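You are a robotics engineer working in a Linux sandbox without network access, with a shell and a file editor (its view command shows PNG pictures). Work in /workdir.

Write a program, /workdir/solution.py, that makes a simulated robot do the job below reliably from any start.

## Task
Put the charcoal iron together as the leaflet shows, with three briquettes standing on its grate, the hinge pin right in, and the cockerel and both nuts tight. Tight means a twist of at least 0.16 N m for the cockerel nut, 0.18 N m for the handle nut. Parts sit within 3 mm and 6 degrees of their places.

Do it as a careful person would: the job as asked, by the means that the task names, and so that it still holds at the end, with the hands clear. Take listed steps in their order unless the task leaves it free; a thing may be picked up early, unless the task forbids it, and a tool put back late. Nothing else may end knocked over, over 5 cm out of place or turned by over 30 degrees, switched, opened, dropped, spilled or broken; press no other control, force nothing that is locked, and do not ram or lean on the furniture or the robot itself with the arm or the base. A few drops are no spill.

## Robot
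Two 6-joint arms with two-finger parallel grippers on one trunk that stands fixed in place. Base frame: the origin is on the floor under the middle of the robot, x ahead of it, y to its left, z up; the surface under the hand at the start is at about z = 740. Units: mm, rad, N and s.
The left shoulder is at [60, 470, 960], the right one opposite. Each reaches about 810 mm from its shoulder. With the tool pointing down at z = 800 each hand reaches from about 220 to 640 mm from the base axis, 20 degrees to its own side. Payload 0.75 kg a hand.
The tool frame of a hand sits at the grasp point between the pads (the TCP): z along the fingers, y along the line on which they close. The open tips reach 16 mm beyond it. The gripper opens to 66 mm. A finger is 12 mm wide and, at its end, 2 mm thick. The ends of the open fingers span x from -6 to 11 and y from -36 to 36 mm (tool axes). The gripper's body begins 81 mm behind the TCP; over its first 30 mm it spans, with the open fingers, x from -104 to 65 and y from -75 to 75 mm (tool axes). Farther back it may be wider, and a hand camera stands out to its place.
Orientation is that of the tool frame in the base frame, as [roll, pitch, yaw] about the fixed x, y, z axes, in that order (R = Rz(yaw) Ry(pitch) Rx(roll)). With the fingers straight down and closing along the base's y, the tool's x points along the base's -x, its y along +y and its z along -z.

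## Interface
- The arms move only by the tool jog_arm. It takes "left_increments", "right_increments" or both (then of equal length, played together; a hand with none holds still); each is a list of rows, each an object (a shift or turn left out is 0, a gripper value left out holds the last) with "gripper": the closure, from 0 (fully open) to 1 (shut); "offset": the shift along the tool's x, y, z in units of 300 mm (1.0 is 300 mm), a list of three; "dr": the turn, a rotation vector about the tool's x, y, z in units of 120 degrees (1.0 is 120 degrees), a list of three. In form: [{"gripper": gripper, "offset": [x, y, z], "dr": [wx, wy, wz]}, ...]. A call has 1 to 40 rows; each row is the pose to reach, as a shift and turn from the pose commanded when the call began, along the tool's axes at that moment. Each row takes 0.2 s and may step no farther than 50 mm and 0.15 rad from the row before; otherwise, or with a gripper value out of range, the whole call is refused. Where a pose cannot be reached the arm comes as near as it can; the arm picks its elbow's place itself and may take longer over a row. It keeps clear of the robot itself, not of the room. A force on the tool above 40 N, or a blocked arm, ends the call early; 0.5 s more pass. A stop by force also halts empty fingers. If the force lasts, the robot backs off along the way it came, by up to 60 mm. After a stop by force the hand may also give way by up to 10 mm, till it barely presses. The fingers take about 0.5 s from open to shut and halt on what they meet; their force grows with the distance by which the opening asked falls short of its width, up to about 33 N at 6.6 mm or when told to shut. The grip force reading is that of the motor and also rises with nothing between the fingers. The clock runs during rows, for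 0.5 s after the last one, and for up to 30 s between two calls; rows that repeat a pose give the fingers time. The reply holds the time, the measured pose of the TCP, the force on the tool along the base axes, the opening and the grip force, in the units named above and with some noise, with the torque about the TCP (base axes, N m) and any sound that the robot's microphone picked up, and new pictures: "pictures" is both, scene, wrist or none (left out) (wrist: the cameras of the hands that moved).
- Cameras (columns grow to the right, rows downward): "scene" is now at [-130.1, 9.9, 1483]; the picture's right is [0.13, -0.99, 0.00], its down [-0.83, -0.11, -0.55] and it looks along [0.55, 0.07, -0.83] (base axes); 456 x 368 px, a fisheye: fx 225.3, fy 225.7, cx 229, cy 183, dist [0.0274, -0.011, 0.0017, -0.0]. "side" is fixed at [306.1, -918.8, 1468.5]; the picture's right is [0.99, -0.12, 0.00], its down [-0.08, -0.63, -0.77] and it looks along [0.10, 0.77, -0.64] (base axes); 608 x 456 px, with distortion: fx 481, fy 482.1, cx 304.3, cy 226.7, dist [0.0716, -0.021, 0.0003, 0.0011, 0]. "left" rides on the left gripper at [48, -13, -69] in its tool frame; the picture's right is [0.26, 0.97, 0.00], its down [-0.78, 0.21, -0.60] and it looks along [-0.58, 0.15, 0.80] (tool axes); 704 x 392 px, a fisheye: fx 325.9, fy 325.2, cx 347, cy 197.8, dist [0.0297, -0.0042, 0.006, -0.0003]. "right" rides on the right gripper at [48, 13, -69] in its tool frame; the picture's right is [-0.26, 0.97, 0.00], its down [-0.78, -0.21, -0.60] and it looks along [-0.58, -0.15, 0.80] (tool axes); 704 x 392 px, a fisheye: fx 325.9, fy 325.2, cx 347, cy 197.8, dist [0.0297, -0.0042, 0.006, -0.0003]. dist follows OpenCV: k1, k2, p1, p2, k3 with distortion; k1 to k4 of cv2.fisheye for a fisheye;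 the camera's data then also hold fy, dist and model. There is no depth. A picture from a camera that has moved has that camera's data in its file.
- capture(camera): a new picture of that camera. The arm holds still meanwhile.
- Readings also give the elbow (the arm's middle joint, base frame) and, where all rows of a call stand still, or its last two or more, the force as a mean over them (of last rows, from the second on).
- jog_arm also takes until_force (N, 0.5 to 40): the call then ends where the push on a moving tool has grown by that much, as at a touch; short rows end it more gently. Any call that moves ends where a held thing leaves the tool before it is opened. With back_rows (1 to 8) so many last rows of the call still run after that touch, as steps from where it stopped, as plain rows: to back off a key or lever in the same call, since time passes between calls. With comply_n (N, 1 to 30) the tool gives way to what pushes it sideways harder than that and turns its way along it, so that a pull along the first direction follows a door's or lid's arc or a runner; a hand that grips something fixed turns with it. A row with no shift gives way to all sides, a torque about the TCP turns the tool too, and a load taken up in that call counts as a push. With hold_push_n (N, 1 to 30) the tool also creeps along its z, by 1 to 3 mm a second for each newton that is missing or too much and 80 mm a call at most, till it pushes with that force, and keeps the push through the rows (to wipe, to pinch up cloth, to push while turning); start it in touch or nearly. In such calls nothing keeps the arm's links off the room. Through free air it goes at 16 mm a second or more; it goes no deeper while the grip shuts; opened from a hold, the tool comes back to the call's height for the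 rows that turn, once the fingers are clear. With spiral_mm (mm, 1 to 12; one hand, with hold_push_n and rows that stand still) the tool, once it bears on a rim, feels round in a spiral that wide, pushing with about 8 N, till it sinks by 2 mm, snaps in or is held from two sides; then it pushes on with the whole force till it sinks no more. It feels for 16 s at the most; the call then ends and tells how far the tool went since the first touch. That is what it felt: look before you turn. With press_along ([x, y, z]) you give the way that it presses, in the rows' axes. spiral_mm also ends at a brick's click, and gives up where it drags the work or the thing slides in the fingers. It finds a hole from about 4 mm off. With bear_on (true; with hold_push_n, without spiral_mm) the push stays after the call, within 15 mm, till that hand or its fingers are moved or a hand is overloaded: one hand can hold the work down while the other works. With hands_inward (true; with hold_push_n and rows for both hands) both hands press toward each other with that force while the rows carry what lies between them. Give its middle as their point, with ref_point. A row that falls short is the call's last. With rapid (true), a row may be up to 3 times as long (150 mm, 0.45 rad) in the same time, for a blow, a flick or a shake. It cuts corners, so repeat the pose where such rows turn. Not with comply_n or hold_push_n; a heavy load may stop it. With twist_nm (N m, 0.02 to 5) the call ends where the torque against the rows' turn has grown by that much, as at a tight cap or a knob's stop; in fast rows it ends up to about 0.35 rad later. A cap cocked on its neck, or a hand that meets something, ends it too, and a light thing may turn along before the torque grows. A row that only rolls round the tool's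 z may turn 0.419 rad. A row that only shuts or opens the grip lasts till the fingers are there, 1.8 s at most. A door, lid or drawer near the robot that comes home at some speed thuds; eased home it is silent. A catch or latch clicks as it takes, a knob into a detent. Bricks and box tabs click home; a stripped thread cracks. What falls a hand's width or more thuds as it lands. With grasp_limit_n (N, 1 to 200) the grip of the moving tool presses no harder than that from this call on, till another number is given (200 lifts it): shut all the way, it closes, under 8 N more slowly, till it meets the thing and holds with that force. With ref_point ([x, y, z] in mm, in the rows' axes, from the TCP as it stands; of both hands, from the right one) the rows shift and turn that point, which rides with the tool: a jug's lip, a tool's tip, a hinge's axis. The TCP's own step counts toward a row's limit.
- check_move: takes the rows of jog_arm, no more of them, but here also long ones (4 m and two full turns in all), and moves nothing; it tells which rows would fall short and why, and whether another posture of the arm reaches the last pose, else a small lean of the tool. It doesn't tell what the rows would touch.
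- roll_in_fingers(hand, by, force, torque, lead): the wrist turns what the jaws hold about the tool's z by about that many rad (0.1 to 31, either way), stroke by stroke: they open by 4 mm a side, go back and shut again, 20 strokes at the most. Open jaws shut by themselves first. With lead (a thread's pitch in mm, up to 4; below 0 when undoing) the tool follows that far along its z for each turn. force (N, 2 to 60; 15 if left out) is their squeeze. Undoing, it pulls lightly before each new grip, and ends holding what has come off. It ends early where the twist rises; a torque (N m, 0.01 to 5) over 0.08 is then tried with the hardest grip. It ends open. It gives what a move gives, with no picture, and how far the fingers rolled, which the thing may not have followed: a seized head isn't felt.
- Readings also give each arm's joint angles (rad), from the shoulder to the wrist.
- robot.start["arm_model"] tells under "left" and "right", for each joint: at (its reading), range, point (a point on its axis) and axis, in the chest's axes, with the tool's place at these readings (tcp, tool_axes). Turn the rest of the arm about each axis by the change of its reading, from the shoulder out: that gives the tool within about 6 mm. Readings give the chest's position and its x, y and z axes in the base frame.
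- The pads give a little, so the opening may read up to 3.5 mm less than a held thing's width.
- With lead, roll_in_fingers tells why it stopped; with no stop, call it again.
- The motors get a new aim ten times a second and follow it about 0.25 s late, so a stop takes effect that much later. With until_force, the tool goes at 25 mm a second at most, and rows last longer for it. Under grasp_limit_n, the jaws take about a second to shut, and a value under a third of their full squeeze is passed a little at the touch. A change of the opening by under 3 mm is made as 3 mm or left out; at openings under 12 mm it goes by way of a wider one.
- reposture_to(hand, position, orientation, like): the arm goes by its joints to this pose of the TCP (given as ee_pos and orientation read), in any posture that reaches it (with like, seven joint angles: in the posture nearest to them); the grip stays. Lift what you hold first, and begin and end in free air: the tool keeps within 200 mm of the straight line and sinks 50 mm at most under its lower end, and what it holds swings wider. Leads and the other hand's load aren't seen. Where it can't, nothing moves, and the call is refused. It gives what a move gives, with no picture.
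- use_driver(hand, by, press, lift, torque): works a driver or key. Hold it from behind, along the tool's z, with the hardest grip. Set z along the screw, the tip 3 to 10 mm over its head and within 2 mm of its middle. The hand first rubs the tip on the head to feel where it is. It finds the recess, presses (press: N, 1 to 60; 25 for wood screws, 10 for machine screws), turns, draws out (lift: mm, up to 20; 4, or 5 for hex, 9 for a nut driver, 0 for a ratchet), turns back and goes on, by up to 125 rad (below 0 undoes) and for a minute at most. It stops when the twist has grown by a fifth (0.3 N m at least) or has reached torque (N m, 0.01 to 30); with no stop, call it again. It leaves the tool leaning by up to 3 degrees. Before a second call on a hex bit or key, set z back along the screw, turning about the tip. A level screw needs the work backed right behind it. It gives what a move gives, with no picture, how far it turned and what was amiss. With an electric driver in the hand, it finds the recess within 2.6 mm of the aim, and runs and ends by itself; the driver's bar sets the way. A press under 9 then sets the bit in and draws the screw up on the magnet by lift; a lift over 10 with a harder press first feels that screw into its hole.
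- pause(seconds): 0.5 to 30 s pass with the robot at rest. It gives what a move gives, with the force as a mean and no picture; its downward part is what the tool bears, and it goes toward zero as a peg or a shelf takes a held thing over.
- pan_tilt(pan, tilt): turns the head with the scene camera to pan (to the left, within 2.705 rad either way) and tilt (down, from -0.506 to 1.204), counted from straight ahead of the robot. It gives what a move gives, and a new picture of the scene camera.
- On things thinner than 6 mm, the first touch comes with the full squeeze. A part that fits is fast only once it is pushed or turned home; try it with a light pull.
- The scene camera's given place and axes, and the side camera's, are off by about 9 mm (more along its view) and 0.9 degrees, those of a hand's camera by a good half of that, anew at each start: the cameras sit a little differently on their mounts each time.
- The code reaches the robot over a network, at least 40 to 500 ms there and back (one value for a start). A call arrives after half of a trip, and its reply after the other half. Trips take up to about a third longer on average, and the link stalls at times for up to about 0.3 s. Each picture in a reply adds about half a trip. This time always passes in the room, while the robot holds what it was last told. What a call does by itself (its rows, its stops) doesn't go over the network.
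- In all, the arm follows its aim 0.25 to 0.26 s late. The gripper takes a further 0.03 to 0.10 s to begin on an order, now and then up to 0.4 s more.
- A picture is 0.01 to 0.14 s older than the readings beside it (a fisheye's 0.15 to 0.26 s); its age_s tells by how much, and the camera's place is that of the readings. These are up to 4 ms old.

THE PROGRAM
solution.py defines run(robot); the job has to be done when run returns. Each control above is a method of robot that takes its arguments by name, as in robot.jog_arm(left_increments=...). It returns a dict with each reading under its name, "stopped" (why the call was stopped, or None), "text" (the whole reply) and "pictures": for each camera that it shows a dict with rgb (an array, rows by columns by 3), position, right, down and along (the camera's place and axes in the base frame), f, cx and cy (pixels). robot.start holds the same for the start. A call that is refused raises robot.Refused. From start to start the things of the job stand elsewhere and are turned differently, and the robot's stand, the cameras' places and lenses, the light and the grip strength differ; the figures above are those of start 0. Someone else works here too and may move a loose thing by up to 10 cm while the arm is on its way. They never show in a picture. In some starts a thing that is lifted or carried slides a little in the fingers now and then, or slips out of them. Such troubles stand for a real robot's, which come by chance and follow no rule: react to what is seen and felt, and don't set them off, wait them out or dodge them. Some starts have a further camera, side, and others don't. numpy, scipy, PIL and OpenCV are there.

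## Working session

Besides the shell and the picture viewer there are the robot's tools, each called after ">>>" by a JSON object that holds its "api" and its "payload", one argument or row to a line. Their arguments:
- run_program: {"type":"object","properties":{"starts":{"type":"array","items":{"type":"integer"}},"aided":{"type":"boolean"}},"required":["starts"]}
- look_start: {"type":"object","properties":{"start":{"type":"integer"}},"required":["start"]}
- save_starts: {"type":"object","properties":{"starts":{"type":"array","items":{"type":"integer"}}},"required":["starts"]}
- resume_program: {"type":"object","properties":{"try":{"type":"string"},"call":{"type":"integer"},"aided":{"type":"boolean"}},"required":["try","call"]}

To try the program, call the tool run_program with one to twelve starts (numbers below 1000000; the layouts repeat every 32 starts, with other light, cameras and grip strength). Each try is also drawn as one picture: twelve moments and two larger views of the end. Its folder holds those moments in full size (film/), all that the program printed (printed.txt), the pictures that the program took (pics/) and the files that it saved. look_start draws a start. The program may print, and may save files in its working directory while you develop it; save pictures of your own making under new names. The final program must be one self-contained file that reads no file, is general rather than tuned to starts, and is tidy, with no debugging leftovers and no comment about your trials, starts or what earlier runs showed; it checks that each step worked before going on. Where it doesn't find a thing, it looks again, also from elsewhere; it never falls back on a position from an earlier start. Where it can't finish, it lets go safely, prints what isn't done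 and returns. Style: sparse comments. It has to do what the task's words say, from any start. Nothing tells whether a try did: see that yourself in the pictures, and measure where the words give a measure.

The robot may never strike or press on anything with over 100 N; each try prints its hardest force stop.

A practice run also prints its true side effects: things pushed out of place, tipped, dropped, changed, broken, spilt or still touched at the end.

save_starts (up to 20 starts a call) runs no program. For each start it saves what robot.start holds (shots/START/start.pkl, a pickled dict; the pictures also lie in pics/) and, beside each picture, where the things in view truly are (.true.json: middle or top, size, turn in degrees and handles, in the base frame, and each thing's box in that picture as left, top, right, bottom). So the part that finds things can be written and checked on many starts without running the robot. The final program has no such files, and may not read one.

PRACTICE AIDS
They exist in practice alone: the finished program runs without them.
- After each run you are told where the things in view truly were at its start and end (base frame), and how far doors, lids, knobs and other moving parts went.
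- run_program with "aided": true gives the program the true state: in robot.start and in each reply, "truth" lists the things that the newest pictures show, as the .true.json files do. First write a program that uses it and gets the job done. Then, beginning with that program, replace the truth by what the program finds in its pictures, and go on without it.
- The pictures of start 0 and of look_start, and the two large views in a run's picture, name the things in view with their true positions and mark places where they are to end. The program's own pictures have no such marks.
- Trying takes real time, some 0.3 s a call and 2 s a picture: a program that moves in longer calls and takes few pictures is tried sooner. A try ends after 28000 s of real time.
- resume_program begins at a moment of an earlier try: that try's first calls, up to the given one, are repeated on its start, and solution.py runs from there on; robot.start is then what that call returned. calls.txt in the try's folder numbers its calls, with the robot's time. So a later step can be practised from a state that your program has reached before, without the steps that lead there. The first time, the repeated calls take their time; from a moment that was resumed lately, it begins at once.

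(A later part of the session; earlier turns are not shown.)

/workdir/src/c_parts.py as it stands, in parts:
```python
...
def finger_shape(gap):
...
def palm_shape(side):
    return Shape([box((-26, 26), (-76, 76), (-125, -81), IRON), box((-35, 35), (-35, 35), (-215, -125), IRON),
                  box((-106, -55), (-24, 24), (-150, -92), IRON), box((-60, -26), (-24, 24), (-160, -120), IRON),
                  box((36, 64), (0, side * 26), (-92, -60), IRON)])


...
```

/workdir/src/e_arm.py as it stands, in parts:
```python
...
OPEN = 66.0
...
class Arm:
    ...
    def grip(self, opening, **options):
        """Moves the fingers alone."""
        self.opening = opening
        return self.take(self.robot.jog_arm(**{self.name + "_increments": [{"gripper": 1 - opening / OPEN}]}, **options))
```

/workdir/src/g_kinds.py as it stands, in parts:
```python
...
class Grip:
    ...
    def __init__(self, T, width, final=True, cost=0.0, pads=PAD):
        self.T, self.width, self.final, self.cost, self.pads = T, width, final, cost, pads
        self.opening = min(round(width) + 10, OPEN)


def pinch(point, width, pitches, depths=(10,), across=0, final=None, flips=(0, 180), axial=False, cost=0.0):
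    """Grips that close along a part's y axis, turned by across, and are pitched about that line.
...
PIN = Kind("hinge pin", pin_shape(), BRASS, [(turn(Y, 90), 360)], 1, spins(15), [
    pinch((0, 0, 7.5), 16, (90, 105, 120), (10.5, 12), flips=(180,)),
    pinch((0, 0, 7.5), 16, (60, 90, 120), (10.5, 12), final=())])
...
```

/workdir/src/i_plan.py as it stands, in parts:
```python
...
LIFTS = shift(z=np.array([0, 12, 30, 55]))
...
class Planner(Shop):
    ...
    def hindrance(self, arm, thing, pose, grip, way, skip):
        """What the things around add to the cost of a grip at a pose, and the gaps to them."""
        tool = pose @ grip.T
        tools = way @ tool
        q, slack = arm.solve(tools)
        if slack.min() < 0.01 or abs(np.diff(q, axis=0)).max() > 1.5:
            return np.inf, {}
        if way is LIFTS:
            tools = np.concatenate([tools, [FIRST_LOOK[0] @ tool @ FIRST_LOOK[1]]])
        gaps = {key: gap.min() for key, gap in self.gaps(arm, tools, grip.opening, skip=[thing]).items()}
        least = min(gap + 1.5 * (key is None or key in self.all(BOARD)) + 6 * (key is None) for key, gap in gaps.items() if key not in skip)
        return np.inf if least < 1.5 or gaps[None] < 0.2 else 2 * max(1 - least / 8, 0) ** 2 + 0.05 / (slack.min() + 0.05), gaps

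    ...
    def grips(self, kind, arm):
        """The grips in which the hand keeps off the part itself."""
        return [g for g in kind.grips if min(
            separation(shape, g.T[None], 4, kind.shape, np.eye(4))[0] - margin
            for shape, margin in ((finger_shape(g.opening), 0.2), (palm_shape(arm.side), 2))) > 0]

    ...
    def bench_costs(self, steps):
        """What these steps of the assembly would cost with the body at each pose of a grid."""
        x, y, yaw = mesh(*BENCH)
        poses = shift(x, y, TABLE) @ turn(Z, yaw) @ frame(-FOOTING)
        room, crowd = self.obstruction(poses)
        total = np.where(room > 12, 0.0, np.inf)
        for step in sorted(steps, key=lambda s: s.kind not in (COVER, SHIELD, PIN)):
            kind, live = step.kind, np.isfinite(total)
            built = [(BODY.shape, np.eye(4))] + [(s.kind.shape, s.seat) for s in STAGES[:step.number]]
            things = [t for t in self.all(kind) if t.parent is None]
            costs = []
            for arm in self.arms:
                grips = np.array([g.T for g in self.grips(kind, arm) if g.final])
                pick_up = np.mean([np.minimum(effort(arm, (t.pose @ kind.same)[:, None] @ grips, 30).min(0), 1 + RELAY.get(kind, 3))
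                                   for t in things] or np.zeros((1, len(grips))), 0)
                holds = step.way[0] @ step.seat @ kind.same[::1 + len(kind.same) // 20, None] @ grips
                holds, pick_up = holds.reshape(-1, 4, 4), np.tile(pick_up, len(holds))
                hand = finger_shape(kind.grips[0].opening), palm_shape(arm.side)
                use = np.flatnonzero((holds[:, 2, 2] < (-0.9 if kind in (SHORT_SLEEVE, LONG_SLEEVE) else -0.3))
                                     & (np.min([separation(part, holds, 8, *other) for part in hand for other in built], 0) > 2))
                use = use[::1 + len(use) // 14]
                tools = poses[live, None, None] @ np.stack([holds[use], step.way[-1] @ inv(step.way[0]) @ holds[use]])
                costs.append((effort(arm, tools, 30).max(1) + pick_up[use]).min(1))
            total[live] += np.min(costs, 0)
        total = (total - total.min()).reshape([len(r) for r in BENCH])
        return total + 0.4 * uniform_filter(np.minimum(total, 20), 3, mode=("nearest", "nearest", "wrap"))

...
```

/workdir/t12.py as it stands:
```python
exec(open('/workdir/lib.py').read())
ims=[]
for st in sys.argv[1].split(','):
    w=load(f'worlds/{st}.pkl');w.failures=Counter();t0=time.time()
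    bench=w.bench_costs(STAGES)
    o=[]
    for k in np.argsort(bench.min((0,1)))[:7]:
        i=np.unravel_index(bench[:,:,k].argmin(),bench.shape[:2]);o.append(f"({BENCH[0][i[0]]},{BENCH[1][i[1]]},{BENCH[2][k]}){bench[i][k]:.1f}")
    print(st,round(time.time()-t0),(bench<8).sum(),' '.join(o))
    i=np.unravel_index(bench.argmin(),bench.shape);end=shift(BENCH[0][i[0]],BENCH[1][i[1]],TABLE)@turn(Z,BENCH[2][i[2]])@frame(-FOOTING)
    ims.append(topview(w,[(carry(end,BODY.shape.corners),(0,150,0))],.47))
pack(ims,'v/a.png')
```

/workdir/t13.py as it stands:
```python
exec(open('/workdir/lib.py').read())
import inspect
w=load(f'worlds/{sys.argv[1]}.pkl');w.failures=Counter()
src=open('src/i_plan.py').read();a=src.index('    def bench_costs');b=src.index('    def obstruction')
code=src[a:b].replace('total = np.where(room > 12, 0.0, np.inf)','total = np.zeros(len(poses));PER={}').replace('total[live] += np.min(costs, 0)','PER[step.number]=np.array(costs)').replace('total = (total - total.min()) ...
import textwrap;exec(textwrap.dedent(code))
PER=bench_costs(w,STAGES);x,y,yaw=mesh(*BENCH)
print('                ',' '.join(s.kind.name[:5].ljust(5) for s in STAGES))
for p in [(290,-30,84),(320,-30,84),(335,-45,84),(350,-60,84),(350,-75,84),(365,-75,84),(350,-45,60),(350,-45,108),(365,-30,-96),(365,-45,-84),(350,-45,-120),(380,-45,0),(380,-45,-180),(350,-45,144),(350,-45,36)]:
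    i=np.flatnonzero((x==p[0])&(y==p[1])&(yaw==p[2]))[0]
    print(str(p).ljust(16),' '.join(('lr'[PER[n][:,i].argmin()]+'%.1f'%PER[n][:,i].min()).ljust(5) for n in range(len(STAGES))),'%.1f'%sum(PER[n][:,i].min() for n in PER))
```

```bash
cd /workdir && export OMP_NUM_THREADS=1 && python3 - <<'E'
p='src/g_kinds.py';s=open(p).read()
s=s.replace("self.opening = min(round(width) + 10, OPEN)","self.opening, self.release = min(round(width) + 10, OPEN), round(width) + 5")
s=s.replace("pinch((0, 0, 7.5), 16, (90, 105, 120), (10.5, 12), flips=(180,)),","pinch((0, 0, 4.5), 16, [90], (10.5, 12), flips=[180]), pinch((0, 0, 7), 16, (105, 120), (10.5, 12), flips=[180]),")
open(p,'w').write(s)
p='src/i_plan.py';s=open(p).read()
s=s.replace("""        gaps = {key: gap.min() for key, gap in self.gaps(arm, tools, grip.opening, skip=[thing]).items()}
""","""        opening = grip.opening if way is LIFTS else grip.release
        gaps = {key: gap.min() for key, gap in self.gaps(arm, tools, opening, skip=[thing]).items()}
""")
s=s.replace("hand = finger_shape(kind.grips[0].opening), palm_shape(arm.side)","hand = finger_shape(kind.grips[0].release), palm_shape(arm.side)")
s=s.replace("for part in hand for other in built], 0) > 2))","for part in hand for other in built], 0) > 1.5))")
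open(p,'w').write(s)
E
python3 t13.py 1; python3 t12.py 1,2,4,5,6,8,9,12,15,18,23,27; ls runs/00[1-9]*/pics | head -5
```

```text
                 shutt grate briqu briqu briqu lid   hinge cocke short short shiel long  long  handl nut   nut  
(290, -30, 84)   r4.9  l0.7  l2.1  l1.4  l1.4  l0.5  r0.6  l4.2  r0.6  r0.7  r0.6  r0.5  r0.8  r0.5  r0.5  r0.7  20.6
(320, -30, 84)   r4.9  l0.7  l2.2  l1.3  l1.4  l0.6  r0.6  l4.2  r0.6  r0.7  r0.6  r0.5  r0.7  r0.6  r0.5  r1.0  21.0
(335, -45, 84)   r4.9  l0.8  l2.2  l1.3  l1.4  l0.6  r0.6  l4.3  r0.6  r0.7  r0.6  r0.5  r0.7  r0.6  r0.5  r0.8  21.0
(350, -60, 84)   r4.8  l1.2  l2.2  l1.4  l1.5  l1.0  r0.6  l4.3  r0.6  r0.7  r0.6  r0.5  r0.7  r0.5  r0.5  r0.7  21.8
(350, -75, 84)   r4.8  l1.4  l2.2  l1.4  l1.7  r17.2 r0.6  l4.3  r0.6  r0.6  r0.6  r0.5  r0.6  r0.5  r0.5  r0.6  38.4
(365, -75, 84)   r4.8  l1.6  l2.3  l1.4  l2.2  r17.3 r0.6  l4.4  r0.6  r0.7  r0.6  r0.5  r0.6  r0.5  r0.5  r0.7  39.3
(350, -45, 60)   r5.4  l0.7  l2.3  l1.4  l1.5  l0.9  r0.5  l4.4  r0.6  r0.7  r0.6  r0.4  r1.0  r0.6  r0.5  r1.4  22.8
(350, -45, 108)  r4.8  r7.3  l2.2  l1.5  l1.6  l0.9  linf  l4.2  r0.6  r0.9  r0.6  r0.5  r0.6  r0.6  r0.5  r0.8  inf
(365, -30, -96)  l4.8  l0.8  l1.4  l1.3  l2.2  l0.7  r2.3  r4.2  r1.2  r0.6  r0.8  r0.8  r0.5  r0.8  l4.4  r0.5  27.3
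(365, -45, -84)  l4.9  l0.9  l1.4  l1.4  l2.2  l0.8  r1.1  r4.2  r1.0  r0.6  r0.7  r1.1  r0.5  r0.7  l4.4  r0.5  26.3
(350, -45, -120) l4.9  l0.7  l1.4  l1.4  l2.2  l0.9  l4.2  r4.2  r1.1  r0.6  r0.7  r0.8  r0.5  r0.6  linf  r0.5  inf
(380, -45, 0)    linf  l0.7  l1.5  l1.4  l2.3  l1.5  r0.5  linf  r0.7  r1.0  r0.7  r0.5  r0.7  r0.7  r0.5  linf  inf
(380, -45, -180) linf  l0.9  l2.4  l1.5  l1.9  r17.3 l4.9  r4.2  r0.7  r0.6  r0.7  r1.2  r0.5  r0.7  linf  r0.5  inf
(350, -45, 144)  r5.1  l1.3  l2.2  l1.3  l1.4  l0.7  linf  l4.2  r0.8  r0.6  r0.7  r0.5  r0.5  r0.6  r0.6  r0.6  inf
(350, -45, 36)   linf  l1.1  r4.4  l2.2  l2.2  r17.3 r0.5  linf  r0.6  r0.7  r0.6  r0.5  r0.7  r0.6  r0.5  r1.2  inf
1 4 48 (320,-30,84)1.9 (320,-30,96)2.6 (320,-30,72)4.5 (380,-45,-24)6.3 (335,-45,60)6.6 (305,-30,108)7.0 (335,-60,-108)7.3
2 3 66 (335,-15,84)3.2 (305,-15,96)4.3 (350,-15,72)5.8 (380,-45,-24)6.4 (305,-30,108)7.2 (320,-60,-108)7.5 (395,-45,-36)7.8
4 3 37 (320,-30,84)3.5 (305,-30,96)4.5 (380,-45,-24)6.0 (320,-30,72)6.3 (380,-45,-36)8.0 (380,-45,-12)8.2 (335,-45,48)9.3
5 3 24 (290,30,84)5.0 (290,30,96)5.5 (380,-30,-24)5.7 (380,-30,-36)7.2 (380,-45,-12)7.5 (305,30,72)8.8 (335,15,48)10.5
6 2 2 (395,-45,-24)7.4 (350,15,84)7.8 (365,30,72)8.9 (350,30,96)9.3 (395,30,60)9.9 (395,-30,-36)10.3 (395,45,48)10.5
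8 3 1 (380,-30,-24)7.0 (305,30,84)10.6 (290,30,96)10.8 (320,0,-132)11.9 (365,60,36)12.1 (305,-15,-120)12.7 (380,-15,-36)12.8
9 3 52 (320,0,84)3.2 (320,-15,96)4.9 (335,0,72)5.4 (380,-45,-24)6.9 (320,-60,-108)7.7 (380,-45,-36)8.8 (380,-45,-12)9.1
12 2 11 (365,-15,84)5.9 (365,-15,72)6.6 (395,-45,-24)7.0 (350,-30,96)8.2 (350,-60,-96)9.2 (395,-30,-36)9.8 (395,45,48)10.7
15 3 59 (320,90,84)2.9 (365,60,36)3.8 (335,90,72)4.6 (320,75,96)4.6 (350,60,48)5.3 (380,45,24)5.3 (350,120,60)9.7
18 4 70 (335,-45,84)1.3 (320,-45,96)2.0 (335,-45,72)3.0 (335,-45,60)5.8 (305,-30,108)6.0 (380,-45,-24)6.3 (380,-45,-36)8.4
23 3 92 (335,-45,84)1.1 (320,-45,96)2.8 (335,-45,72)3.1 (380,-45,-24)6.1 (335,-60,60)6.8 (380,-45,-36)8.1 (380,-45,-12)8.4
27 2 15 (365,60,84)5.4 (365,60,72)5.6 (410,90,36)6.3 (350,60,96)6.7 (410,90,48)7.5 (410,75,24)8.6 (410,135,12)9.8
runs/002_start1/pics:
000_left.json
000_left.png
000_right.json
000_right.png
```

```bash
cd /workdir && export OMP_NUM_THREADS=1 && for d in runs/00[1-5]*; do echo $d $(ls $d/pics/*.png | wc -l); done; python3 - <<'E'
import cv2,glob,numpy as np
best=[]
for f in glob.glob('runs/00[1-7]*/pics/*.png'):
    if 'side' in f or 'scene' in f: continue
    im=cv2.imread(f);g=cv2.cvtColor(im,cv2.COLOR_BGR2GRAY)
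    white=(abs(im[...,0].astype(int)-im[...,2])<14)&(g>150)
    best.append((white.mean(),f))
best.sort(reverse=True);print(best[:8])
E
```

```text
runs/002_start1 4
runs/004_start1 11
runs/005_start1 4
runs/005_start3 4
[(np.float64(0.09197443181818182), 'runs/006_start8/pics/022_left.png'), (np.float64(0.0890646741651206), 'runs/006_start8/pics/012_left.png'), (np.float64(0.07927006029684601), 'runs/006_start8/pics/027_left.png'), (np.float64(0.07556673237476809), 'runs/006_start8/pics/087_left.png'), (np.float64(0.06473214285714286), 'runs/006_start8/pics/046_left.png'), (np.float64(0.058133551716141), 'runs/006_start8/pics/099_left.png'), (np.float64(0.05663337778293136), 'runs/006_start8/pics/000_left.png'), (np.float64(0.05379971590909091), 'runs/006_start8/pics/081_left.png')]
```

```bash
cd /workdir && export OMP_NUM_THREADS=1 && python3 - <<'E'
import cv2,glob,numpy as np
fs=sorted(glob.glob('runs/004_start1/pics/*.png'));print([f[-13:] for f in fs])
ims=[cv2.resize(cv2.imread(f),(352,196))[::-1,::-1] for f in fs]
ims+=[ims[0]*0]*(12-len(ims))
cv2.imwrite('v/a.png',np.vstack([np.hstack(ims[i:i+4]) for i in (0,4,8)]))
E
```

```text
['/000_left.png', '000_right.png', '000_scene.png', '/000_side.png', '/002_left.png', '/004_left.png', '/007_left.png', '/009_left.png', '/011_left.png', '015_right.png', '017_right.png']
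```

View /workdir/v/a.png

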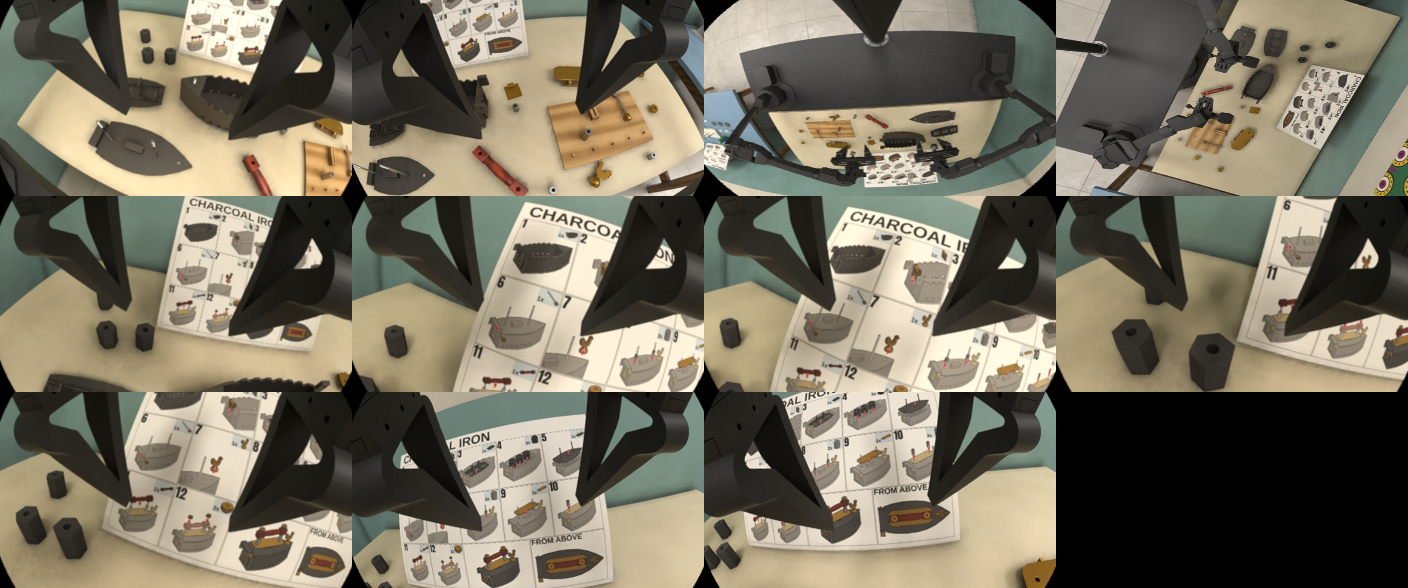

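```bash
cd /workdir && export OMP_NUM_THREADS=1 && python3 - <<'E'
import cv2,glob,numpy as np
a=cv2.imread('runs/004_start1/pics/015_right.png')[::-1,::-1];b=cv2.imread('runs/004_start1/pics/017_right.png')[::-1,::-1]
cv2.imwrite('v/a.png',np.vstack([cv2.resize(a[70:190,200:450],None,fx=5,fy=5,interpolation=cv2.INTER_CUBIC),cv2.resize(b[0:90,200:450],None,fx=5,fy=5,interpolation=cv2.INTER_CUBIC)]))
E
```

```text
(no output)
```

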